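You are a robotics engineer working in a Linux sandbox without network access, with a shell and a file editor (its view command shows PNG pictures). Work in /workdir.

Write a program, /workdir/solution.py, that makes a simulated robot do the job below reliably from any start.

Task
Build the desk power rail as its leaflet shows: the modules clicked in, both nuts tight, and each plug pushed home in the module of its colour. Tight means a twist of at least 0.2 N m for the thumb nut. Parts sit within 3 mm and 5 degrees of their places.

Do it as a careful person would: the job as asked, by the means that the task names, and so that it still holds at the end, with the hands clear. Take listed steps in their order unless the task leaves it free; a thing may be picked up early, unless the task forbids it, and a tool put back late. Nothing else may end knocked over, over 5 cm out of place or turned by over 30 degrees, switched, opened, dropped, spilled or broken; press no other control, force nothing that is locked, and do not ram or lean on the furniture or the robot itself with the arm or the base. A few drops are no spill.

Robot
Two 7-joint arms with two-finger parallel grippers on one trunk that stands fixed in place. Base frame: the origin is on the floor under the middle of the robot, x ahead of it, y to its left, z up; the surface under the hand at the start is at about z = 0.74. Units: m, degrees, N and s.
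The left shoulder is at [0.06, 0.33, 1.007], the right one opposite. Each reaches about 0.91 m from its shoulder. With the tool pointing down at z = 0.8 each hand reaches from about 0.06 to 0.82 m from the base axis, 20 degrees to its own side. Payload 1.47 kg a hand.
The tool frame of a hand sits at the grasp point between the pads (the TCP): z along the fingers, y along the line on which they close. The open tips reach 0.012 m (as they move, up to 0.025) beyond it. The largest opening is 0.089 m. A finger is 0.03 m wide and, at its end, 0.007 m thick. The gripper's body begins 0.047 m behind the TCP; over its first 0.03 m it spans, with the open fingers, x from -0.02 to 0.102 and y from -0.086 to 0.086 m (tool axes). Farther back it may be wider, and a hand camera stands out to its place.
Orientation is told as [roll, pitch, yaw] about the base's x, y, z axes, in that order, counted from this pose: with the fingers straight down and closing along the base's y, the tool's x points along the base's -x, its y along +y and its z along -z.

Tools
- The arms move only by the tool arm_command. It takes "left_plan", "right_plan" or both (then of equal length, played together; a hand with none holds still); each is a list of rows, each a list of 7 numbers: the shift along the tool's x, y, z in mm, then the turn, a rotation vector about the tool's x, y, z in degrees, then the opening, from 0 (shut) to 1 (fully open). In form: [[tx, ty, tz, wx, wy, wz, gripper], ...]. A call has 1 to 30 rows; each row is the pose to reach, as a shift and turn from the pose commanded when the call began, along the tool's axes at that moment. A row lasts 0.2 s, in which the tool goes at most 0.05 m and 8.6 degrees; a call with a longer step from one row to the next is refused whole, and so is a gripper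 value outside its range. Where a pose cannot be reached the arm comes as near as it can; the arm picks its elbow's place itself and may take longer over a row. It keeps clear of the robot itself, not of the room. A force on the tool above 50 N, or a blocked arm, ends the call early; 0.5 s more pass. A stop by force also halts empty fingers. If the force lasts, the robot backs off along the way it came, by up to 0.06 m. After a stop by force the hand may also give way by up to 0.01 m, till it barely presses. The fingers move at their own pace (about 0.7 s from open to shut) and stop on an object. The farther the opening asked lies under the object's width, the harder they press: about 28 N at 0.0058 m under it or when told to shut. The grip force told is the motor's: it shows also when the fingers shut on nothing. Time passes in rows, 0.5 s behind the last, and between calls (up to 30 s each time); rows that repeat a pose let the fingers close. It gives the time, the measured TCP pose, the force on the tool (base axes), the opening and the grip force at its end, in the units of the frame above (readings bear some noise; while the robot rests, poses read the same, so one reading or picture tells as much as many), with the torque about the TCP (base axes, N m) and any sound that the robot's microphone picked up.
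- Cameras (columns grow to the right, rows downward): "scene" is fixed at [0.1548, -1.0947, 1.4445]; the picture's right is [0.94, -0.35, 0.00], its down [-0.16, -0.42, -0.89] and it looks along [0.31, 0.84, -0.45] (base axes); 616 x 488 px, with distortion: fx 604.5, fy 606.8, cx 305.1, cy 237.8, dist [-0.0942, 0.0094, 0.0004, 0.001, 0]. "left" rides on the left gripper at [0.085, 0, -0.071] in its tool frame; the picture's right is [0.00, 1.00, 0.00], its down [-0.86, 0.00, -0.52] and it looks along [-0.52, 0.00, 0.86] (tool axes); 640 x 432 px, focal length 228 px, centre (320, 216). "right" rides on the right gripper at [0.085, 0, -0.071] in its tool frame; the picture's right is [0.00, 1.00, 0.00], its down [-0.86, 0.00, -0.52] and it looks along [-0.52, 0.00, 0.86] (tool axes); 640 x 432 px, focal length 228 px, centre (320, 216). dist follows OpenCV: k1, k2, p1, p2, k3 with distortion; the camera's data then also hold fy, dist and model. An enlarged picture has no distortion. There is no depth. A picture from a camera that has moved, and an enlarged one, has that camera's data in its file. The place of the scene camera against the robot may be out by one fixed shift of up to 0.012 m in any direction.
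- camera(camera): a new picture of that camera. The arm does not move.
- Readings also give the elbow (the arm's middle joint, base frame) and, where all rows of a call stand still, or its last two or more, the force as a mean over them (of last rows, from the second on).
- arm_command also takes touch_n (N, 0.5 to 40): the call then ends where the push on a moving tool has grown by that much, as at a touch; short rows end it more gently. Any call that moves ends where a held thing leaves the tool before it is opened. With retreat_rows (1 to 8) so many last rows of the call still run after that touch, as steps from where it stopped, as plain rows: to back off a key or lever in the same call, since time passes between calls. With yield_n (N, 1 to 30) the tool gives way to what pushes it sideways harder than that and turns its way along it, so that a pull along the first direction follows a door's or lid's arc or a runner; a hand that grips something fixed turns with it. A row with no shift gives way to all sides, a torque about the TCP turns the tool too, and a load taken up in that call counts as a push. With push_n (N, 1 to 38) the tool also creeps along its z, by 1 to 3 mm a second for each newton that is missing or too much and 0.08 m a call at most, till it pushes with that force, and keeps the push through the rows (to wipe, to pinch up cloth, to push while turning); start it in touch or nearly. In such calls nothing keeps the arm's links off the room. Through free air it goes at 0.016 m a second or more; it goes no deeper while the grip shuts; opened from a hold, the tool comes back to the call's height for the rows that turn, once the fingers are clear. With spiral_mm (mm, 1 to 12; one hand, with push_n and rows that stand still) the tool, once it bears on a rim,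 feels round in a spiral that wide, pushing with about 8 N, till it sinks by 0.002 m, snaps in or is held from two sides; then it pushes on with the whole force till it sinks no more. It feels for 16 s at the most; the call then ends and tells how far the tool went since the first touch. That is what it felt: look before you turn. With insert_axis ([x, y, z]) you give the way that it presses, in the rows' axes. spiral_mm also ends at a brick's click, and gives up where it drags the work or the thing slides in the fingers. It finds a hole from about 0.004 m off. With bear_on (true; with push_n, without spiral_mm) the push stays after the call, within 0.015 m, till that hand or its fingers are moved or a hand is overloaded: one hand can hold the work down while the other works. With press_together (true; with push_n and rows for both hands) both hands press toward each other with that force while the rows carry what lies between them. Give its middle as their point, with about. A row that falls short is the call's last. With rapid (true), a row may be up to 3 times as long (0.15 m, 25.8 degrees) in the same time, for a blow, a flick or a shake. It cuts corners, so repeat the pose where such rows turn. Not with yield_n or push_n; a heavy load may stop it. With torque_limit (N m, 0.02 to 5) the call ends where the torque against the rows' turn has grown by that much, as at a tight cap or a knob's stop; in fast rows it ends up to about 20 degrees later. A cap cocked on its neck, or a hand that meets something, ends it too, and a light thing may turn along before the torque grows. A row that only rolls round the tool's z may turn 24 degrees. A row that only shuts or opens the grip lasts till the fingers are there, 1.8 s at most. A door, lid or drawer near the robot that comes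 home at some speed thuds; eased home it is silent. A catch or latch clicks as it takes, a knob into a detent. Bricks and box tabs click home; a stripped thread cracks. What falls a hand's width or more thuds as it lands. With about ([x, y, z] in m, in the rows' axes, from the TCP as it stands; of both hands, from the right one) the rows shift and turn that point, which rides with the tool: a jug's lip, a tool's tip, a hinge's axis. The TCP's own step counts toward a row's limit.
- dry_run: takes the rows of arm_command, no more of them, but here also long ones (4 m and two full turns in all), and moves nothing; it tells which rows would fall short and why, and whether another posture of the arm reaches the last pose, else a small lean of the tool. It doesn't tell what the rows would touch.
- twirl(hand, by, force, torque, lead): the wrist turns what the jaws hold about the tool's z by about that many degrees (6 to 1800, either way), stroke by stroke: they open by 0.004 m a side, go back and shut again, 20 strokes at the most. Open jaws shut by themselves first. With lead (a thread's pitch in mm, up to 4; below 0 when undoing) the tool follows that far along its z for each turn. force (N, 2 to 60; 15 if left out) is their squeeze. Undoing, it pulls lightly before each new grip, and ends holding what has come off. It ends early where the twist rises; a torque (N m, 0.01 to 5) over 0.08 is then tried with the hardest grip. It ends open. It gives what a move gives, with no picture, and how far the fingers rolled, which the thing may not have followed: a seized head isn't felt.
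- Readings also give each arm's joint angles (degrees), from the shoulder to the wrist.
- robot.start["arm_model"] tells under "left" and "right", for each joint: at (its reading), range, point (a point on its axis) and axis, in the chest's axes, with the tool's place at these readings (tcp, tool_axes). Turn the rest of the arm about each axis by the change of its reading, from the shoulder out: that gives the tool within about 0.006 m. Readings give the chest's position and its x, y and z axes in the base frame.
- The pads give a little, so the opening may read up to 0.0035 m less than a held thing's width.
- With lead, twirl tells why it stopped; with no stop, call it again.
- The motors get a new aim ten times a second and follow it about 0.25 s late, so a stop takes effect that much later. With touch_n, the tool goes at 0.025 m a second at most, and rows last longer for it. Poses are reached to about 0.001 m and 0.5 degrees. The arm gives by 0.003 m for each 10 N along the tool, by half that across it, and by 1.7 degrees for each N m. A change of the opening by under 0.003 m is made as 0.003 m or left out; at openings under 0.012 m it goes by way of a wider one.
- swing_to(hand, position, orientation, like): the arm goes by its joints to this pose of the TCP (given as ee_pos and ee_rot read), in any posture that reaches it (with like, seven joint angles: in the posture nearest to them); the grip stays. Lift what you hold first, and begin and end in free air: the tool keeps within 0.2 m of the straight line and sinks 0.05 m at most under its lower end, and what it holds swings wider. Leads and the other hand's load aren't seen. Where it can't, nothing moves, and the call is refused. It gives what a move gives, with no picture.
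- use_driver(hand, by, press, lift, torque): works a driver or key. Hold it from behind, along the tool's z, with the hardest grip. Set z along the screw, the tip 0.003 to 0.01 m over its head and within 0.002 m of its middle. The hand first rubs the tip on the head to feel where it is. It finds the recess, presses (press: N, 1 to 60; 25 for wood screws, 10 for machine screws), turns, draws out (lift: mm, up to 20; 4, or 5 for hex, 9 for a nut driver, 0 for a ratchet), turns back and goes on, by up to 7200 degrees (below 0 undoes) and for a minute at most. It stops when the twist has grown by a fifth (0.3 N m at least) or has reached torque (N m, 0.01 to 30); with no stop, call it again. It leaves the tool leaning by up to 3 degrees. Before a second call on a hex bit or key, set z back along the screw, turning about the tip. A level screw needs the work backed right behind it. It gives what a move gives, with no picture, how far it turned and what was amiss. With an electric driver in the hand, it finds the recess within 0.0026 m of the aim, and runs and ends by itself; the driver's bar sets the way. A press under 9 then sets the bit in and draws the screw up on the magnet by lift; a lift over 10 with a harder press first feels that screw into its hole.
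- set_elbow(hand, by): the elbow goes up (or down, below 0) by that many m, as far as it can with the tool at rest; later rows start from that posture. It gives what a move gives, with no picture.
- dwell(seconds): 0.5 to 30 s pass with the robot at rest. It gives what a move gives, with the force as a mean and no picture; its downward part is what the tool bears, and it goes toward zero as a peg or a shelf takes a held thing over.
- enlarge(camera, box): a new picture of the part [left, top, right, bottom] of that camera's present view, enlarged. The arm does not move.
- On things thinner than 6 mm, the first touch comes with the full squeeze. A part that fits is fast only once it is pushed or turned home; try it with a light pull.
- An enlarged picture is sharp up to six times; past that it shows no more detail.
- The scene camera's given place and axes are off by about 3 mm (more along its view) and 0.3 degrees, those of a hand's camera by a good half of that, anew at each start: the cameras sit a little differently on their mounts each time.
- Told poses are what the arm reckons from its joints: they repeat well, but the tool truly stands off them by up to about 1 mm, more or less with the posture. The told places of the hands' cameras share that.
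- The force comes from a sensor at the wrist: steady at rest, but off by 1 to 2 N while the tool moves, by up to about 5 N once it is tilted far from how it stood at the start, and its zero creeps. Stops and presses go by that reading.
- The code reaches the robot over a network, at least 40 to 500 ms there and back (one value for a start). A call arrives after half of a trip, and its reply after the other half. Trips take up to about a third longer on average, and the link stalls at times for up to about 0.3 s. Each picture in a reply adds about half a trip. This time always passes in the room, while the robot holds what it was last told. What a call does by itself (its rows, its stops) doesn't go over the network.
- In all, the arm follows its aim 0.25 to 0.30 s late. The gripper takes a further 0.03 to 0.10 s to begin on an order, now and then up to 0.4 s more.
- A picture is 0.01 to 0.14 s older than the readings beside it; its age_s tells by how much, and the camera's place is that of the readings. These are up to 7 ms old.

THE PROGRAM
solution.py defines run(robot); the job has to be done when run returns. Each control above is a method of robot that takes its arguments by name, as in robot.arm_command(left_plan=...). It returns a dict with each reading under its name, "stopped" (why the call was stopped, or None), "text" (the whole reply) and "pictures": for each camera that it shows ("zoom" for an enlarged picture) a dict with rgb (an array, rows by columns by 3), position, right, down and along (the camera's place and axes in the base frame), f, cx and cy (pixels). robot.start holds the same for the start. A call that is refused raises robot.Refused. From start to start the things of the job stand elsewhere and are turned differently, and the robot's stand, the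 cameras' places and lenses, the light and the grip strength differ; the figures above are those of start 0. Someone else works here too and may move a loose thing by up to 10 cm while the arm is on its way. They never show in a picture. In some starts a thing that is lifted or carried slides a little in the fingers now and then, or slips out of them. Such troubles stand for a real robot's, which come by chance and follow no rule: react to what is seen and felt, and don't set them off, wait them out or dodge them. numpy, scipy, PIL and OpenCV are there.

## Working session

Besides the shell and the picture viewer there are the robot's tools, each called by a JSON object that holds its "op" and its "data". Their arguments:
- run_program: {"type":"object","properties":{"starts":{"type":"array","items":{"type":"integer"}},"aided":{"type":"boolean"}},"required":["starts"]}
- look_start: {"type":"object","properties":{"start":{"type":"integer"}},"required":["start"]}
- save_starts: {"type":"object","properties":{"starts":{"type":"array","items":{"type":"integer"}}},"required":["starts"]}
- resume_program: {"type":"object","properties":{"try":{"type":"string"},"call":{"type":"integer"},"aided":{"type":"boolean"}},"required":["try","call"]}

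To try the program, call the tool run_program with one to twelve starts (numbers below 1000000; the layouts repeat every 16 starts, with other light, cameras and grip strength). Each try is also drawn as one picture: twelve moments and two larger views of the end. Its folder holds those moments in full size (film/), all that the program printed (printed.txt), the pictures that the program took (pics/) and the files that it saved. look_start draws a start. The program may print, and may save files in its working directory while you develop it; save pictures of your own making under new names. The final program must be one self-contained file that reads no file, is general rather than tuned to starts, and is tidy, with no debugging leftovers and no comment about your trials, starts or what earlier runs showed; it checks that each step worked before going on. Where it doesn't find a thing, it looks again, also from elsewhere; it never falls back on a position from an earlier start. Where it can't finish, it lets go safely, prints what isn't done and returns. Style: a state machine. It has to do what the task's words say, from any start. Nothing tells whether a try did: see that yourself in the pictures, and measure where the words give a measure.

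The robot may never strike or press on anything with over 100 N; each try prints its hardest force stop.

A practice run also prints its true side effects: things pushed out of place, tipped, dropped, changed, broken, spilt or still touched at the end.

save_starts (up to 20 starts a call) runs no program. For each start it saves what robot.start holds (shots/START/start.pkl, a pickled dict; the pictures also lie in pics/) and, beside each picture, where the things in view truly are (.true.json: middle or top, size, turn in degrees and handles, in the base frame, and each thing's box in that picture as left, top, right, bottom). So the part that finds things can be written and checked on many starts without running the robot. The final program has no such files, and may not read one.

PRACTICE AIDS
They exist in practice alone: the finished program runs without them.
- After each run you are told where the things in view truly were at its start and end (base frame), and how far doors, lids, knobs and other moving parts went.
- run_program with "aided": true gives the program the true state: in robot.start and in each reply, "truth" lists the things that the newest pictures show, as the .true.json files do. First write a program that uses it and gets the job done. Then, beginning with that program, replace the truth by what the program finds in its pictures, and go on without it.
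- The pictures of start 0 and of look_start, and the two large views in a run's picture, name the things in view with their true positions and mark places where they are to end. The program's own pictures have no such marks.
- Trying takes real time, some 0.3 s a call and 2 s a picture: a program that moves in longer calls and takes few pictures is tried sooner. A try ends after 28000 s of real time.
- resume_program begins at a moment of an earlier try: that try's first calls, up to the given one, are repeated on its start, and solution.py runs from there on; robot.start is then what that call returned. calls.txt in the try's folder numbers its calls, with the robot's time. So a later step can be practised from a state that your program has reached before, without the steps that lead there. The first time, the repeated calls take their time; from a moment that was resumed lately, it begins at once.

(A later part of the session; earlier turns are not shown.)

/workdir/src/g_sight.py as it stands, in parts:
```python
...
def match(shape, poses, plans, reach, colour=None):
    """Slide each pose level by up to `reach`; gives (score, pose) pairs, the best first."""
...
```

View /workdir/runs/012_start37/film.png

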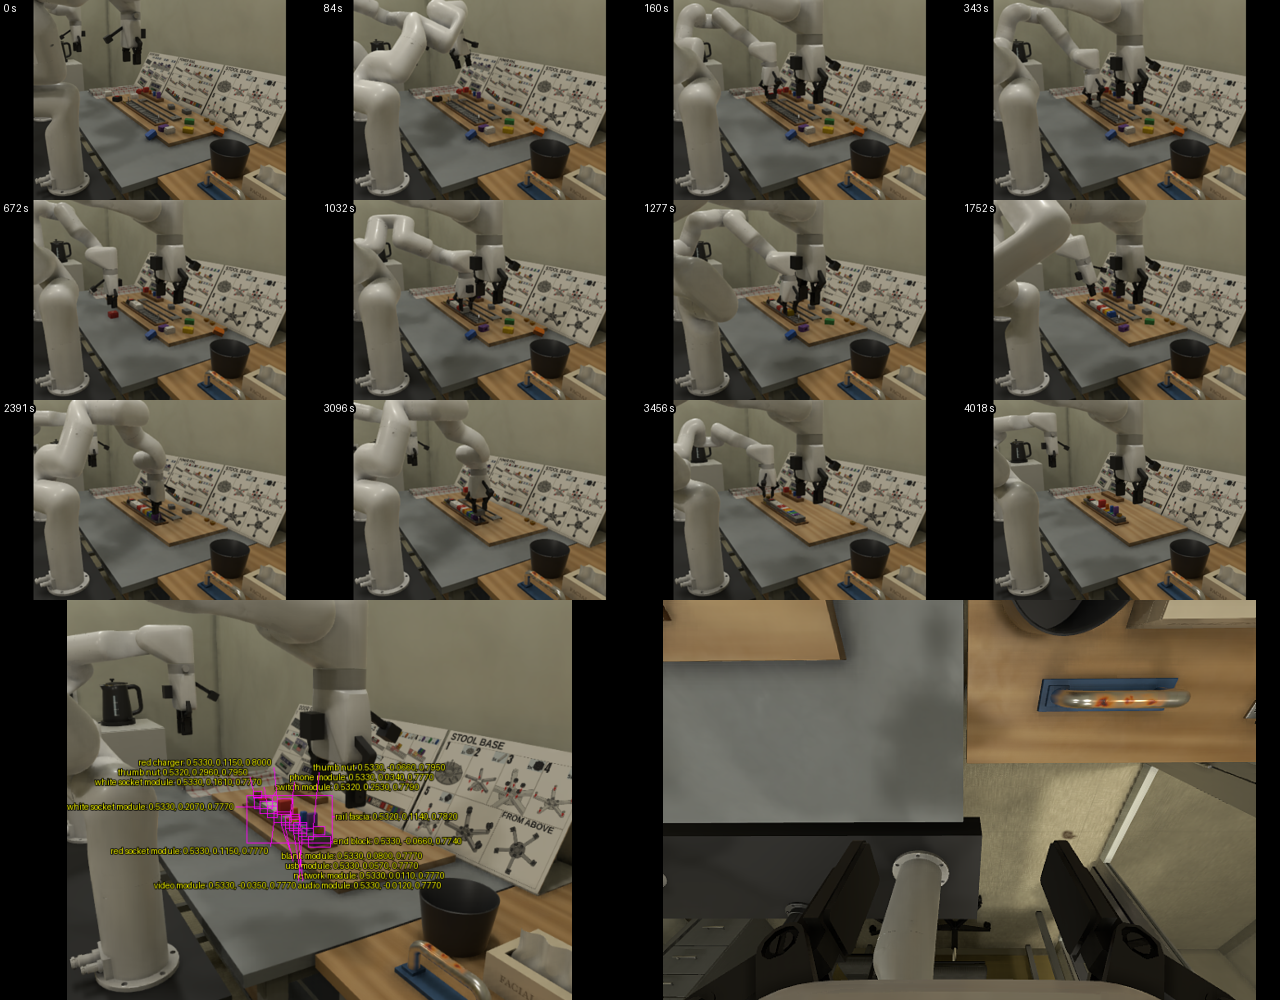

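```bash
cd /workdir && cat > dev/seg.py <<'E'
import sys,re
d,a,b=sys.argv[1],int(sys.argv[2]),int(sys.argv[3]); c=0
import glob
for l in open(glob.glob('/workdir/runs/%s*/log.txt'%d)[0]):
    m=re.match(r'\s+#(\d+)',l)
    if m: c=int(m[1])
    if a<=c<=b and not l.endswith(' picture\n'):
        l=re.sub(r"stopped in row (\d+) \(\w+ hand\): ",r'STOP\1 ',l).replace('the force on the tool changed by as much as was asked','touch').replace('it sank and bears again, or is held from two sides','sank').replace("tool went since the first touch",'went').replace("'push_n'",'P').replace("'touch_n'",'T').replace("'spiral_mm'",'S').replace(', ',',')
        print(re.sub(' +',' ',l.rstrip())[:230])
E
python3 dev/seg.py 012_start34 49 72; python3 dev/seg.py 012_start34 88 115
```

```text
 #49 t114 l arm26 [530.7 151. 847.3] [-0.1,-0.2,89.9] F [-0.1,0.4,-0.2] gap 44.8
 held_pose 0.76 shift(tool) [-0.4 -0.1 -0.1] r[ 0. 0.1 -0. ]
 sight_rail 0.73 off [0.6 0.8 0.6] r[ 0. -0. 0.1]
 #51 t116 l arm3 [531.1 151.9 835.6] [-0.1,-0.2,89.9] F [0.4,0.3,-0.4] gap 44.8
 held_pose 0.77 shift(tool) [-0.1 -0. 0.1] r[ 0. -0.1 -0. ]
 sight_rail 0.71 off [0.4 0.9 0.7] r[ 0. -0. 0.1]
 #53 t117 l arm2 [531.2 151.8 832.4] [-0.1,-0.2,89.9] F [0.0,0.4,-0.2] gap 44.8
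INSERT switch module call 53 t117 real 149
 height_over_seat 32.0
 #54 t119 l arm8 {T: 5} [529.9 151.3 806.5] [0.0,-0.2,89.9] F [-0.7,-0.8,-4.0] gap 44.8 ['STOP8 touch']
 height_over_seat 6.1
 #55 t121 l arm5 {P: 7} [531. 151.1 805.5] [-0.1,-0.3,89.9] F [-4.2,1.9,5.1] gap 44.8
 height_over_seat 5.1
 #56 t122 l arm1 [531. 151.2 805.5] [-0.1,-0.2,89.9] F [-2.4,1.0,2.0] gap 44.8
 #57 t129 l arm5 {P: 10,S: 2.5} [528.7 152.1 804.4] [-1.9,1.3,89.2] F [-0.7,0.5,0.4] gap 44.8 ['the left went: [-0.0024,0.001,-0.0011]','STOP5 sank']
 #58 t130 l arm2 [529.6 151.2 804.9] [-0.2,0.0,89.7] F [-2.0,-0.5,1.7] gap 44.8
 height_over_seat 4.5
 #59 t131 l arm2 {T: 5} [529.6 151.2 804.9] [-0.2,0.0,89.7] F [-0.5,-0.6,0.2] gap 44.8 ['STOP2 touch']
 height_over_seat 4.5
 #60 t133 l arm5 {P: 7} [529.7 151.2 804.9] [-0.2,-0.1,89.7] F [-3.4,0.8,6.5] gap 44.8
 height_over_seat 4.5
 #61 t134 l arm2 [529.7 151.2 804.9] [-0.2,0.0,89.7] F [-0.4,-0.2,0.4] gap 44.8
 #62 t151 l arm5 {P: 10,S: 2.5} [529.6 151.2 802.6] [-0.4,0.2,89.9] F [3.5,-1.8,5.5] gap 44.8 ['the left went: [-0.0003,0.0002,-0.0024]']
 #63 t152 l arm1 [529.4 151.3 801.5] [-0.6,0.2,90.9] F [2.1,0.2,8.5] gap 44.8 ['heard: snap']
 height_over_seat 1.1
 #64 t153 l arm1 {T: 5} [529.7 151.4 800.9] [-0.5,0.2,90.9] F [0.6,0.0,0.1] gap 44.8 ['STOP1 touch']
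 height_over_seat 0.5
 height_over_seat 0.5
 #65 t154 l arm5 {P: 8} [529.8 151.4 800.9] [-0.5,0.1,90.9] F [-2.9,1.7,8.3] gap 44.8
 #66 t156 l arm5 {P: 15} [529.9 151.4 800.9] [-0.4,0.1,90.9] F [-5.7,3.0,14.7] gap 44.8
 #67 t158 l arm5 {P: 22} [530. 151.5 800.6] [-0.5,0.4,90.7] F [-6.5,4.1,23.1] gap 44.8
 #68 t159 l arm3 [530. 151.5 800.6] [-0.5,0.3,90.7] F [-0.5,1.0,2.7] gap 44.8
 #69 t160 l arm1 [529.8 151.4 799.5] [-0.5,0.3,91.1] F [0.2,0.3,0.1] gap 52.9
 #70 t162 l arm6 [529.5 151.9 844.9] [-0.5,0.3,91.1] F [0.2,0.2,0.3] gap 52.9
 #71 t163 l arm2 [530. 151.3 845.6] [-0.2,-0.3,89.6] F [0.3,0.0,0.2] gap 52.9
VERIFY switch module call 71 t163 real 268
 #72 t167 l arm16 [466.3 72.6 886.5] [0.0,15.2,-179.9] F [-0.1,-0.3,-1.0] gap 52.9
 #88 t198 l arm11 [531. 105.2 847.8] [0.1,0.0,89.6] F [0.3,0.3,-0.1] gap 44.8
 held_pose 0.84 shift(tool) [-0. 0. 0.1] r[ 0. -0.4 -0.1]
 sight_rail 0.72 off [0.4 1. 0.5] r[ 0. -0. 0.2]
 #90 t200 l arm3 [530.8 106.9 836.3] [0.0,0.0,89.6] F [-0.1,0.3,-0.5] gap 44.8
 held_pose 0.86 shift(tool) [ 0. 0. -0.] r[ 0. -0.1 -0.1]
 sight_rail 0.73 off [0.6 0.7 0.6] r[ 0. -0. 0.1]
 #92 t201 l arm2 [530.8 106.7 833.5] [0.2,0.5,89.6] F [0.1,0.4,-0.7] gap 44.8
INSERT first white socket module call 92 t201 real 308
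 height_over_seat 32.9
 #93 t203 l arm8 {T: 5} [530.7 105.8 808.5] [0.2,0.6,89.6] F [0.3,-1.1,-1.4] gap 44.8 ['STOP8 touch']
 height_over_seat 7.9
 #94 t205 l arm5 {P: 7} [530.9 105.7 806.6] [0.2,0.6,89.6] F [-2.8,-0.2,5.3] gap 44.8
 height_over_seat 6.0
 #95 t206 l arm1 [530.9 105.7 806.6] [0.2,0.5,89.6] F [-0.8,0.3,2.4] gap 44.8
 #96 t214 l arm5 {P: 10,S: 2.5} [529.1 106.9 804.9] [-1.1,1.9,89.4] F [0.3,-1.2,0.5] gap 44.8 ['the left went: [-0.0015,0.0012,-0.0019]','STOP5 sank']
 #97 t215 l arm2 [530.1 105.7 805.2] [0.1,0.2,89.8] F [-2.7,0.0,1.6] gap 44.8
 height_over_seat 4.6
 #98 t216 l arm2 {T: 5} [530.1 105.7 805.2] [0.1,0.3,89.8] F [-0.3,-0.3,-0.3] gap 44.8 ['STOP2 touch']
 height_over_seat 4.6
 #99 t218 l arm5 {P: 7} [530.2 105.7 805.2] [0.1,0.2,89.9] F [-4.0,1.8,7.7] gap 44.8
 height_over_seat 4.6
 #100 t219 l arm2 [530.2 105.7 805.2] [0.1,0.2,89.9] F [-0.4,0.2,0.0] gap 44.8
 #101 t232 l arm5 {P: 10,S: 2.5} [528.4 107.1 804.7] [-1.8,1.5,88.9] F [1.2,-0.5,-0.2] gap 44.8 ['the left went: [-0.0017,0.0015,-0.0004]','STOP5 sank']
 #102 t233 l arm2 [529.6 106.2 805.7] [0.0,0.4,89.7] F [0.7,0.5,0.0] gap 44.8
 height_over_seat 5.1
 #103 t234 l arm2 {T: 5} [529.7 106.2 805.7] [0.1,0.5,89.8] F [0.6,-0.1,-0.4] gap 44.8 ['STOP2 touch']
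 height_over_seat 5.1
 #104 t236 l arm5 {P: 7} [529.8 106.1 805.7] [0.1,0.4,89.8] F [-2.6,1.7,5.6] gap 44.8
 height_over_seat 5.1
 #105 t236 l arm1 [529.7 106.2 805.7] [0.1,0.5,89.9] F [0.3,0.6,0.0] gap 44.8
 #106 t250 l arm5 {P: 10,S: 5} [528.6 106.5 804.2] [-1.5,1.0,90.8] F [0.4,0.4,1.4] gap 44.8 ['the left went: [-0.0011,0.0003,-0.0015]','STOP5 sank']
 #107 t251 l arm2 [529.7 105.9 804.1] [-0.2,0.4,90.1] F [-1.8,0.3,0.0] gap 44.8
 height_over_seat 3.5
 #108 t252 l arm2 {T: 5} [529.6 105.8 803.7] [-0.3,0.3,90.0] F [-0.6,-0.1,-0.3] gap 44.8 ['STOP2 touch']
 height_over_seat 3.1
 height_over_seat 3.1
 #109 t254 l arm5 {P: 8} [529.8 105.7 803.7] [-0.2,0.2,89.9] F [-4.0,1.9,7.9] gap 44.8
 #110 t256 l arm5 {P: 15} [529.6 105.3 801.6] [-0.3,0.3,89.8] F [-4.9,2.5,12.8] gap 44.8 ['heard: snap']
 #111 t257 l arm5 {P: 22} [529.8 105.5 801.3] [-0.2,0.7,89.6] F [-7.6,3.4,21.7] gap 44.8
 #112 t259 l arm3 [529.8 105.5 801.3] [-0.2,0.6,89.6] F [-2.6,1.3,4.1] gap 44.8
 #113 t260 l arm1 [529.8 105.5 801.3] [-0.2,0.6,89.6] F [-0.2,-0.1,-0.2] gap 52.9
 #114 t262 l arm6 [530. 105.3 843.9] [-0.2,0.6,89.6] F [0.0,0.0,0.0] gap 52.9
 #115 t263 l arm1 [530. 105.2 846.1] [0.2,0.0,89.6] F [-0.5,1.1,-0.4] gap 52.9
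VERIFY first white socket module call 115 t263 real 452
```

```bash
cd /workdir && python3 dev/seg.py 012_start37 326 376; python3 dev/seg.py 012_start33 560 597
```

```text
 #326 t753 r arm4 [ 511.4 -203.9 820.5] [0.0,0.0,-89.5] F [0.4,0.3,0.6] gap 58.9
 #327 t755 r arm6 {T: 5} [ 511.1 -204.1 795.3] [0.0,0.1,-89.5] F [0.6,-0.1,0.7] gap 58.9
 #328 t756 r arm1 [ 511.1 -203.9 795.4] [0.0,0.1,-89.5] F [0.8,0.3,1.0] gap 44.8
 #329 t758 r arm5 [ 511.1 -203.9 817.2] [0.0,0.0,-89.5] F [0.4,0.5,0.4] gap 44.8
ALIGN blank module call 329 t758 real 1121
 #330 t764 r arm24 [529.3 71.9 848. ] [0.0,0.0,-90.0] F [-0.2,-0.1,0.7] gap 44.8
 held_pose 0.81 shift(tool) [0.1 0. 0.2] r[-0. -0.3 0. ]
 sight_rail 0.58 off [ 0.1 -0.3 0.4] r[-0. 0. 0.2]
 #332 t766 r arm3 [529.5 71.1 837.8] [0.3,0.5,-89.5] F [-0.1,-0.1,0.5] gap 44.8
 held_pose 0.84 shift(tool) [-0. 0. 0.1] r[-0. -0.2 0. ]
 sight_rail 0.64 off [ 0.2 -1.2 0.7] r[0. 0. 0.2]
 #334 t767 r arm2 [529.2 70.6 833.2] [0.3,0.5,-89.6] F [0.2,0.6,1.3] gap 44.8
INSERT blank module call 334 t767 real 1138
 height_over_seat 32.0
 #335 t770 r arm8 {T: 5} [529.3 70.8 806.4] [0.3,0.5,-89.5] F [1.1,1.2,-0.3] gap 44.8 ['STOP8 touch']
 height_over_seat 5.2
 #336 t772 r arm5 {P: 7} [529.4 70.8 806.3] [0.3,0.5,-89.5] F [-2.9,-2.4,7.4] gap 44.8
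 height_over_seat 5.1
 #337 t773 r arm1 [529.4 70.8 806.3] [0.3,0.5,-89.5] F [-0.7,-0.5,2.9] gap 44.8
 #338 t790 r arm5 {P: 10,S: 2.5} [528.4 69. 802.5] [0.9,0.7,-90.2] F [3.0,-2.5,10.2] gap 44.8 ['the right went: [-0.001,-0.0019,-0.0037]']
 #339 t792 r arm2 [528.5 69. 802.4] [0.8,0.8,-90.1] F [1.7,-2.8,14.7] gap 44.8
 height_over_seat 1.2
 #340 t793 r arm1 {T: 5} [528.5 69.9 801.6] [1.1,0.9,-90.1] F [0.5,-3.3,17.3] gap 44.8
 height_over_seat 0.4
 height_over_seat 0.4
 #341 t794 r arm5 {P: 8} [528.3 69.9 801.3] [1.1,1.2,-90.2] F [5.1,2.4,8.0] gap 44.8
 #342 t796 r arm5 {P: 15} [528.4 70.1 801.3] [1.1,1.0,-90.1] F [0.0,-1.4,14.3] gap 44.8
 #343 t798 r arm5 {P: 22} [528.4 71. 800.4] [1.2,1.2,-90.0] F [-1.5,-3.2,21.3] gap 45.1
 #344 t800 r arm5 {P: 28} [528.4 71. 799.5] [1.2,1.6,-89.9] F [-3.9,-4.2,26.7] gap 45.1
 #345 t802 r arm5 {P: 33} [528.6 71. 799.2] [1.2,1.5,-89.9] F [-3.4,-2.8,32.2] gap 45.1
 #346 t804 r arm5 {P: 38} [528.7 71.1 799. ] [1.2,1.5,-89.9] F [-3.3,-4.2,37.8] gap 45.1
 #347 t806 r arm5 {P: 38} [528.7 71.1 799. ] [1.2,1.5,-89.9] F [-2.1,-2.8,38.5] gap 45.1
 #348 t808 r arm4 [528.7 71.2 799.1] [1.1,1.1,-90.0] F [2.0,-2.7,15.7] gap 44.8
 #349 t809 r arm1 [528.7 70.8 799.1] [1.0,1.0,-90.0] F [0.4,0.1,0.9] gap 53.1
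 #350 t811 r arm6 [522.8 70.8 833. ] [0.6,0.5,-90.1] F [0.3,0.2,0.6] gap 53.1
 #351 t813 r arm3 [529.4 71.1 843.7] [0.1,0.7,-89.6] F [0.2,0.3,0.4] gap 53.1
VERIFY blank module call 351 t813 real 1280
 #352 t817 r arm19 [ 359.9 -419.7 1001.6] [0.3,-0.1,179.9] F [0.1,0.7,0.6] gap 53.1
 #353 t821 l arm13 [464.7 160.8 885.5] [-0.1,14.9,179.9] F [0.4,0.0,-0.3] gap 89.0
 #355 t824 l arm9 [464.4 0.8 885.4] [-0.1,14.9,179.9] F [0.3,0.0,-0.3] gap 89.0
 sight_rail 0.56 off [-0.4 -0.5 -0.7] r[ 0. -0. -0.2]
 offset_from_seat [ 0.2 -0. 2.1] r[-0.7 0.1 -0.5]
PRESS blank module call 356 t824 real 1290
 #357 t827 l arm8 [528.9 80.9 831.5] [-0.3,0.0,180.0] F [0.5,0.0,-0.4] gap 0.0
 #358 t829 l arm5 {T: 4} [529.1 80.6 816.5] [-0.2,0.0,180.0] F [0.4,-0.2,0.6] gap 0.0 ['STOP5 touch']
 #359 t831 l arm5 {P: 8} [529.4 80.3 816.5] [-0.1,0.0,179.9] F [-3.2,1.3,8.3] gap 0.0
 #360 t833 l arm5 {P: 15} [529.4 80.4 816.4] [0.1,0.0,180.0] F [-4.7,1.2,15.3] gap 0.0
 #361 t834 l arm5 {P: 22} [529.5 80.4 816.3] [0.3,0.1,180.0] F [-6.1,1.8,22.4] gap 0.0
 #362 t836 l arm5 {P: 28} [529.5 80.4 816.3] [0.3,0.2,-180.0] F [-6.1,2.6,27.5] gap 0.0
 #363 t838 l arm5 {P: 33} [529.6 80.5 816.2] [0.6,0.4,-179.9] F [-5.9,1.7,33.5] gap 0.0
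 #364 t840 l arm5 {P: 38} [529.6 80.5 816.2] [0.7,0.4,-179.9] F [-6.0,1.7,36.7] gap 0.0
 #365 t842 l arm5 {P: 38} [529.6 80.5 816.2] [0.7,0.6,-179.9] F [-4.1,2.0,37.6] gap 0.0
 #366 t844 l arm4 [529.8 80.5 816.3] [-0.1,-0.1,-180.0] F [-4.0,1.5,10.2] gap 0.0
 #367 t846 l arm6 [529.5 80.1 855.4] [-0.2,0.0,179.9] F [0.4,0.1,-0.2] gap 0.0
 #368 t847 l arm2 [529.3 80.4 861.7] [-0.2,0.0,179.9] F [0.2,0.1,-0.2] gap 0.0
VERIFY blank module call 368 t847 real 1342
 #369 t849 l arm8 [465.7 1.6 886.2] [0.2,14.8,-179.9] F [0.3,-0.1,-0.2] gap 0.0
 #370 t851 l arm1 [465.9 1.5 886.3] [0.2,14.7,-179.9] F [0.4,0.0,-0.1] gap 89.0
 #372 t854 l arm9 [465. 161.3 886. ] [0.0,15.1,180.0] F [0.4,-0.1,-0.2] gap 89.0
 sight_rail 0.57 off [ 0.4 -0.8 -0.9] r[-0. -0. -0.1]
 offset_from_seat [ 0.3 -0.2 2.2] r[-1.5 -0. -0.3]
PRESS blank module call 373 t854 real 1349
 #374 t857 l arm8 [530.1 81.3 832.1] [0.1,0.0,-179.8] F [0.5,0.1,-0.4] gap 0.0
 #375 t859 l arm5 {T: 4} [529.9 80.5 816.5] [0.1,0.0,-179.8] F [0.4,-0.2,0.7] gap 0.0 ['STOP5 touch']
 #376 t861 l arm5 {P: 8} [530.1 80.4 816.4] [0.2,0.0,-179.8] F [-3.0,1.3,8.3] gap 0.0
 #560 t1362 r arm5 [730.1 -87.6 818.5] [-0.1,5.2,-133.0] F [0.1,0.0,-0.8] gap 44.9
ALIGN first end block call 560 t1362 real 2276
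 #561 t1368 r arm22 [528.8 99. 859.4] [0.1,4.9,90.1] F [-0.1,0.0,-0.4] gap 44.9
 held_pose 0.68 shift(tool) [-0.1 -0. 0.4] r[-0. 0.2 0. ]
 sight_rail 0.37 off [ 0.3 -0.1 0.2] r[ 0. -0. -0.1]
 #563 t1370 r arm3 [529.3 99.1 847.7] [0.1,4.9,90.2] F [0.0,0.1,-0.4] gap 44.9
 held_pose 0.70 shift(tool) [-0. -0. 0.1] r[-0. -0.1 0. ]
 sight_rail 0.42 off [0.4 0.2 0.2] r[ 0. -0. -0.]
 #565 t1372 r arm2 [529.5 99. 844.4] [0.1,4.9,90.2] F [0.0,0.2,-0.3] gap 44.9
INSERT first end block call 565 t1372 real 2288
 height_over_seat 42.0
 #566 t1374 r arm10 {T: 5} [530. 99.4 838.1] [0.1,4.9,90.2] F [0.2,-0.1,0.1] gap 44.9 ['STOP5 touch']
 height_over_seat 35.7
 #567 t1376 r arm5 {P: 7} [530.4 99.1 826.6] [-0.1,4.9,90.2] F [2.8,0.0,0.2] gap 44.9
 height_over_seat 24.2
 #568 t1377 r arm1 [530.4 99.1 826.5] [0.0,4.9,90.2] F [1.7,0.0,0.3] gap 44.9
 #569 t1396 r arm5 {P: 10,S: 2.5} [530.7 98. 802.4] [0.1,5.2,89.1] F [1.6,5.6,4.6] gap 44.9 ['the right went: [0.0,-0.0007,0.0]']
 #570 t1398 r arm5 [532. 97.8 798.5] [-0.1,4.7,89.8] F [-11.9,-2.6,37.1] gap 44.9
 height_over_seat -3.9
 #571 t1399 r arm1 {T: 5} [532.1 97.8 798.5] [-0.1,4.6,89.8] F [-7.6,0.0,32.0] gap 44.9
 height_over_seat -3.9
 height_over_seat -3.9
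 #572 t1401 r arm4 [532.1 97.8 798.6] [-0.1,4.7,89.8] F [-0.3,5.4,10.5] gap 44.9
 #573 t1403 r arm1 [532. 97.8 798.5] [-0.1,4.7,89.8] F [-0.1,0.0,0.0] gap 52.4
 #574 t1405 r arm6 [532.8 92.8 836.5] [0.1,5.7,89.8] F [-0.2,-0.3,-0.1] gap 52.4
 #575 t1407 r arm3 [532.7 97.7 843.8] [0.2,5.1,89.8] F [0.2,-0.1,0.2] gap 52.4
VERIFY first end block call 575 t1407 real 2391
 #576 t1412 r arm20 [ 360. -420.5 998.6] [0.0,-0.1,179.9] F [0.2,0.1,-0.2] gap 52.4
 #577 t1415 l arm13 [466. 175.6 882.1] [-0.4,15.0,179.9] F [0.2,-1.1,-0.2] gap 88.7
 #579 t1419 l arm9 [466.1 15.9 882. ] [-0.1,15.3,179.6] F [-0.3,-1.3,0.0] gap 88.7
 sight_rail 0.56 off [ 0.8 -0.1 -0. ] r[ 0. -0. -0.1]
 offset_from_seat [-0.1 -0.2 3.9] r[-0.2 -1.7 0. ]
PLAN first end block call 580 t1419 real 2402
 move first end block left final w45 lean 2>0 goal [529.6 96.2 762.3] r[ -0. -0. -89.9]
PICK first end block call 580 t1419 real 2403
 #581 t1425 l arm16 [529.8 97. 849. ] [-0.1,-1.8,-90.0] F [-0.1,-1.2,-0.1] gap 58.8
 fit pick 0.34 moved [ 0.7 -0.1 0. ] 0.4 deg
 #583 t1427 l arm4 [530.3 96.4 828.9] [-0.2,-1.7,-90.5] F [-0.3,-1.3,-0.3] gap 58.8
 #584 t1429 l arm6 {T: 5} [530.1 96.4 804. ] [-0.2,-1.7,-90.5] F [-0.2,-0.9,-0.3] gap 58.8
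 #585 t1431 l arm1 [530.5 96.9 804.7] [0.0,-1.8,-90.5] F [2.2,-2.3,1.7] gap 45.2
 #586 t1433 l arm5 [530.1 97. 825.8] [-0.1,-1.7,-90.5] F [-0.3,-1.2,-0.6] gap 45.2
ALIGN first end block call 586 t1433 real 2418
 #587 t1436 l arm7 [529.6 94.6 857.9] [0.2,0.2,-90.0] F [0.2,-1.0,-0.8] gap 45.2
 held_pose 0.59 shift(tool) [-5.2 0. 8.1] r[ 0. 0.5 -0.1]
 sight_rail 0.69 off [ 0.9 -0.8 0. ] r[ 0. -0. -0.1]
 #589 t1438 l arm2 [529.9 99.3 854. ] [0.2,-0.7,-90.1] F [-0.4,-1.2,-0.5] gap 45.2
 held_pose 0.64 shift(tool) [-0. 0. -0.1] r[ 0. 0. -0.]
 sight_rail 0.72 off [ 0.9 -1.2 0.2] r[ 0. -0. -0.1]
 #591 t1440 l arm2 [530.4 99.5 849.6] [0.2,-0.7,-90.1] F [-0.3,-1.1,-0.6] gap 45.2
INSERT first end block call 591 t1440 real 2426
 height_over_seat 41.5
 #592 t1441 l arm9 {T: 5} [530.2 98.2 840.4] [0.2,-0.7,-90.1] F [-0.5,-1.1,-0.4] gap 45.2 ['STOP4 touch']
 height_over_seat 32.3
 #593 t1443 l arm5 {P: 7} [530.2 97.5 829.7] [0.3,-1.0,-90.1] F [0.0,-3.6,0.2] gap 45.2
 height_over_seat 21.6
 #594 t1444 l arm1 [530.2 97.4 829.4] [0.2,-0.7,-90.0] F [-0.3,-1.9,-0.8] gap 45.2
 #595 t1464 l arm5 {P: 10,S: 2.5} [528.5 98.8 804.9] [1.7,-2.4,-91.2] F [8.3,-8.8,5.7] gap 45.2 ['the left went: [-0.0025,0.0016,0.0004]']
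 #596 t1465 l arm5 [528.8 98.7 798.7] [1.9,-2.1,-90.8] F [0.6,-1.5,-0.1] gap 45.2 ['stops so far: 1,the hardest at 55 N','STOP5 the force on the tool passed its limit at 55 N (the readings are from after the stop)']
 !!SETBACK INSERT first end block STOP5 the force on the tool passed its limit at 55 N (the readings are from after the stop); the commanded pose is now the measured one
RECOVER first end block call 596 t1465 real 2511
 #597 t1468 l arm5 [529.4 99. 828.6] [1.9,-2.2,-90.8] F [-0.2,-1.2,-0.4] gap 45.2 ['stops so far: 1,the hardest at 55 N']
```

```bash
cd /workdir && wc -l src/*.py && cat src/c_arm.py
```

```text
    85 src/a_geom.py
    66 src/b_kin.py
   231 src/c_arm.py
   147 src/d_shape.py
   106 src/e_fit.py
   144 src/f_kit.py
   296 src/g_sight.py
   223 src/h_bench.py
   263 src/i_plan.py
   437 src/j_job.py
  1998 total


# ---------------------------------------------------------- arms and cameras

FULL_GAP = 88.8 * MM
ROW_SHIFT, ROW_TURN = 40 * MM, 8.0
NOMINAL_MOUNT = pose([0.085, 0, -0.071], np.array([Y, -unit([0.8563, 0, 0.5165]), unit([-0.5165, 0, 0.8563])]).T)


class Setback(Exception):
    """A step did not work out; the state machine looks again and retries."""


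class Dropped(Setback):
    """The part has left the fingers."""


class Picture:
    """A pinhole picture with the pose of its camera and of the hand that took it."""

    def __init__(self, shot, camera, tool, gap, balance=(0.0, 0.0)):
        self.rgb, self.balance = shot["rgb"], np.asarray(balance)
        self.f, self.centre = shot["f"], np.array([shot["cx"], shot["cy"]])
        self.camera, self.tool, self.gap, self.fingers = camera, tool, gap, finger_shape(gap)
        self.size = np.array(self.rgb.shape[1::-1])
        self.field = EdgeField(self)

    @property
    def eye(self):
        return self.camera[:3, 3]

    def project(self, points):
        local = (np.asarray(points) - self.eye) @ self.camera[:3, :3]
        return self.centre + self.f * local[..., :2] / np.maximum(local[..., 2:], 1e-3) - 0.5

    def rays(self, pixels):
        flat = (np.asarray(pixels) + 0.5 - self.centre) / self.f
        return np.concatenate([flat, np.ones_like(flat[..., :1])], axis=-1) @ self.camera[:3, :3].T

    def at_height(self, pixels, z):
        rays = self.rays(pixels)
        return self.eye + rays * (z - self.eye[2]) / rays[..., 2:]


class Link:
    """The robot's calls, keeping the newest readings and a count of the snaps heard."""

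    def __init__(self, robot):
        self.robot, self.readings, self.snaps = robot, robot.start, 0

    def __call__(self, name, **arguments):
        try:
            reply = getattr(self.robot, name)(**arguments)
        except self.robot.Refused as refusal:
            raise Setback(f"{name} was refused: {refusal}") from refusal
        if "left_ee_pos" in reply:
            self.readings = reply
        self.snaps += any(line.startswith("heard") and "snap" in line for line in reply["text"].splitlines())
        return reply


class Arm:
    """One arm with its gripper and camera."""

    def __init__(self, link, side):
        self.link, self.side = link, side
        self.sign = 1 if side == "left" else -1
        start = link.readings
        chest = pose(start["chest position"], np.array(start["chest axes"]).T)
        self.chain = Kinematics(start["arm_model"][side], chest)
        self.aim, self.opening = self.tool, FULL_GAP
        self.holding, self.arrivals, self.zero = False, 0, np.zeros(3)
        self.home = pose([0.36, self.sign * 0.42, 1.0], hand_down(180))
        self.mount, self.told_mounts, self.balance = NOMINAL_MOUNT, [], np.zeros(2)

    def read(self, name):
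        return self.link.readings[f"{self.side}_{name}"]

    @property
    def tool(self):
        R = Rotation.from_euler("xyz", self.read("ee_rot"), degrees=True).as_matrix()
        return pose(self.read("ee_pos"), R @ FINGERS_DOWN)

    @property
    def joints(self):
        return np.radians(self.read("joint angles"))

    @property
    def gap(self):
        return self.read("finger_gap")

    @property
    def force(self):
        return np.array(self.read("contact_force")) - self.zero

    def play(self, poses, **options):
        """Run through the poses, a row each; tells whether a touch or a search ended the call."""
        while poses:
            start, local = self.aim, [inverse(self.aim) @ T for T in poses[:30]]
            wide = [i for i, T in enumerate(local) if i and np.linalg.norm(rotvec(T[:3, :3])) > 165]
            rows = [[*map(float, T[:3, 3] / MM), *map(float, rotvec(T[:3, :3])), float(self.opening / FULL_GAP)]
                    for T in local[:min(wide, default=30)]]
            reply = self.link("arm_command", **{f"{self.side}_plan": rows}, **options)
            self.aim, poses, stop = poses[len(rows) - 1], poses[len(rows):], reply["stopped"] or ""
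            short = "out of reach" in reply["text"]
            if "on the row's line" in stop:
                way = unit((self.aim - start)[:3, 3])
                self.aim = shifted(self.aim, way * (way @ (self.tool - self.aim)[:3, 3]))
            elif stop or short:
                self.aim, self.arrivals = self.tool, 0
            if "left the tool" in stop and self.holding:
                raise Dropped("the part slipped from the fingers")
            if short or stop and not options and "left the tool" not in stop:
                raise Setback(stop or "a pose was out of reach")
            if stop:
                return True
        return False

    def path(self, goal, start=None, step=ROW_SHIFT, wind=0):
        """Rows on a straight line that start and end gently; `wind` adds whole turns."""
        start = self.aim if start is None else start
        tilts = [align(-Z, T[:3, 2]) for T in (start, goal)]
        yaw = rotvec(tilts[1].T @ goal[:3, :3] @ start[:3, :3].T @ tilts[0])[2] + 360 * wind
        leans = [rotvec(t) for t in tilts]
        shift = goal[:3, 3] - start[:3, 3]
        way, sweep = np.linalg.norm(shift) + 1e-9, abs(yaw) + np.linalg.norm(leans[1] - leans[0]) + 1e-9
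        length = max(way / step, sweep / ROW_TURN, 1e-6)
        ease = min(1.0, length * min(3 * MM / way, 1.5 / sweep))
        marks = [0.0]
        while marks[-1] < length - 1e-9:
            left = length - marks[-1]
            marks.append(marks[-1] + (left if left < 1.7 * ease and len(marks) > 1 else
                                      min(1.0, ease + 1.5 * marks[-1], max(ease, 0.55 * left), left)))
        poses = []
        for s in 1 - np.array(marks[-2::-1]) / length:
            lean = Rotation.from_rotvec(leans[0] + s * (leans[1] - leans[0]), degrees=True).as_matrix()
            poses.append(pose(start[:3, 3] + s * shift, lean @ turn(Z, s * yaw) @ tilts[0].T @ start[:3, :3]))
        return poses

    def arrive(self, poses):
        """Play a path through free air; what the readings show of a drift of the aim is averaged in."""
        for _ in range(3):
            self.play(poses)
            shift, twist = apart(self.tool, poses[-1])
            astray = shift > 2 * MM or twist > 1.2
            self.arrivals = 1 if astray else self.arrivals + 1
            self.aim = blend(self.aim, self.tool, max(1 / self.arrivals, 0.15))
            if not astray:
                break
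            poses = self.path(poses[-1])
        self.zero = self.zero + self.force

    def line(self, goal):
        self.arrive(self.path(goal))

    def feel(self, shift, force=4):
        """Shift the tool slowly until it touches something; tells whether it did."""
        return self.play(self.path(shifted(self.aim, shift), step=5 * MM), touch_n=force)

    def push(self, force, **options):
        """Bear straight down with this force, easing off what presses sideways."""
        eased = self.aim if options else shifted(self.aim, self.force * [1, 1, 0] * 0.2 * MM)
        self.play([eased] * 5, push_n=force, insert_axis=(self.aim[:3, :3].T @ -Z).tolist(), **options)

    def unload(self):
        """Take back the arm's wind-up after a push."""
        wound = self.aim
        self.play(self.path(pose([*self.tool[:2, 3], wound[2, 3] + max(self.force[2], 0) * 0.45 * MM], wound[:3, :3])))
        self.aim, self.arrivals = pose([*self.aim[:2, 3], self.tool[2, 3]], self.aim[:3, :3]), 0

    def set_opening(self, gap):
        gap = float(np.clip(gap, 0, FULL_GAP))
        if abs(gap - self.opening) > 1 * MM:
            self.opening = gap
            self.play([self.aim])

    def follows(self, poses):
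        """The least slack of the joints along these poses, from the present posture."""
        q, least = self.joints[None], []
        for T in poses[::-3][::-1]:
            q, miss = self.chain.converge(T[None], q, 4, settle=0.02)
            least.append(self.chain.slack(q)[0] if miss[0] < 2 * MM else -90.0)
        return min(least[len(least) // 4:])

    def swing(self, goal):
        q, _ = self.chain.solve([goal])
        euler = Rotation.from_matrix(goal[:3, :3] @ FINGERS_DOWN).as_euler("xyz", degrees=True)
        reply = self.link("swing_to", hand=self.side, position=goal[:3, 3].tolist(),
                          orientation=euler.tolist(), like=np.degrees(q[0]).tolist())
        self.aim = self.tool if reply["stopped"] else goal

    def twirl(self, degrees, **options):
        """Turn a nut stroke by stroke; tells whether the twist rose to the torque asked for."""
        reply = self.link("twirl", hand=self.side, by=degrees, **options)
        self.aim, self.opening, self.arrivals = self.tool, self.gap, 0
        return "rose to the torque" in reply["text"]

    def wrap(self, shot):
        axes = np.array([shot["right"], shot["down"], shot["along"]]).T
        told = pose(shot["position"], Rotation.from_matrix(axes).as_matrix())
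        self.told_mounts.append(inverse(self.tool) @ told)
        mounts = np.array(self.told_mounts)
        mean = pose(mounts[:, :3, 3].mean(axis=0), Rotation.from_matrix(mounts[:, :3, :3]).mean().as_matrix())
        tool = told @ inverse(mean)
        return Picture(shot, tool @ self.mount, tool, self.gap, self.balance)

    def picture(self, pixel=(320, 216), zoom=1.0):
        """A picture, enlarged round a pixel of the full view."""
        if zoom <= 1:
            return self.wrap(self.link("camera", camera=self.side)["pictures"][self.side])
        half = np.array([320, 216]) / zoom
        middle = np.clip(pixel, half, np.array([640, 432]) - half)
        box = [*map(float, middle - half), *map(float, middle + half)]
        return self.wrap(self.link("enlarge", camera=self.side, box=box)["pictures"]["zoom"])

    def close_up(self, point, span):
        """A picture that shows about `span` metres from top to bottom round the point."""
        local = apply(inverse(self.tool @ self.mount), point)
        zoom = np.clip(432 * local[2] / (228 * span), 1.0, 6.0)
        return self.picture(np.array([320, 216]) + 228 * local[:2] / local[2], zoom)

    def calibrate(self):
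        """Find how the camera sits on the hand, from the edges of the open finger tips."""
        pictures = [self.picture((column, 300), 4) for column in (210, 430)]
        for picture in pictures:
            picture.camera = NOMINAL_MOUNT
        starts = [pose(NOMINAL_MOUNT[:3, 2] * k * MM) for k in (-3, 0, 3)]
        score, T = max((fit(FINGER_TIPS, T, pictures, WIDE + FINE, (5, 5, 5, 0.15, 0.15, 0.15))[::-1] for T in starts), key=first)
        if score > 0.3:
            self.mount = inverse(T) @ NOMINAL_MOUNT
        return score > 0.3
```

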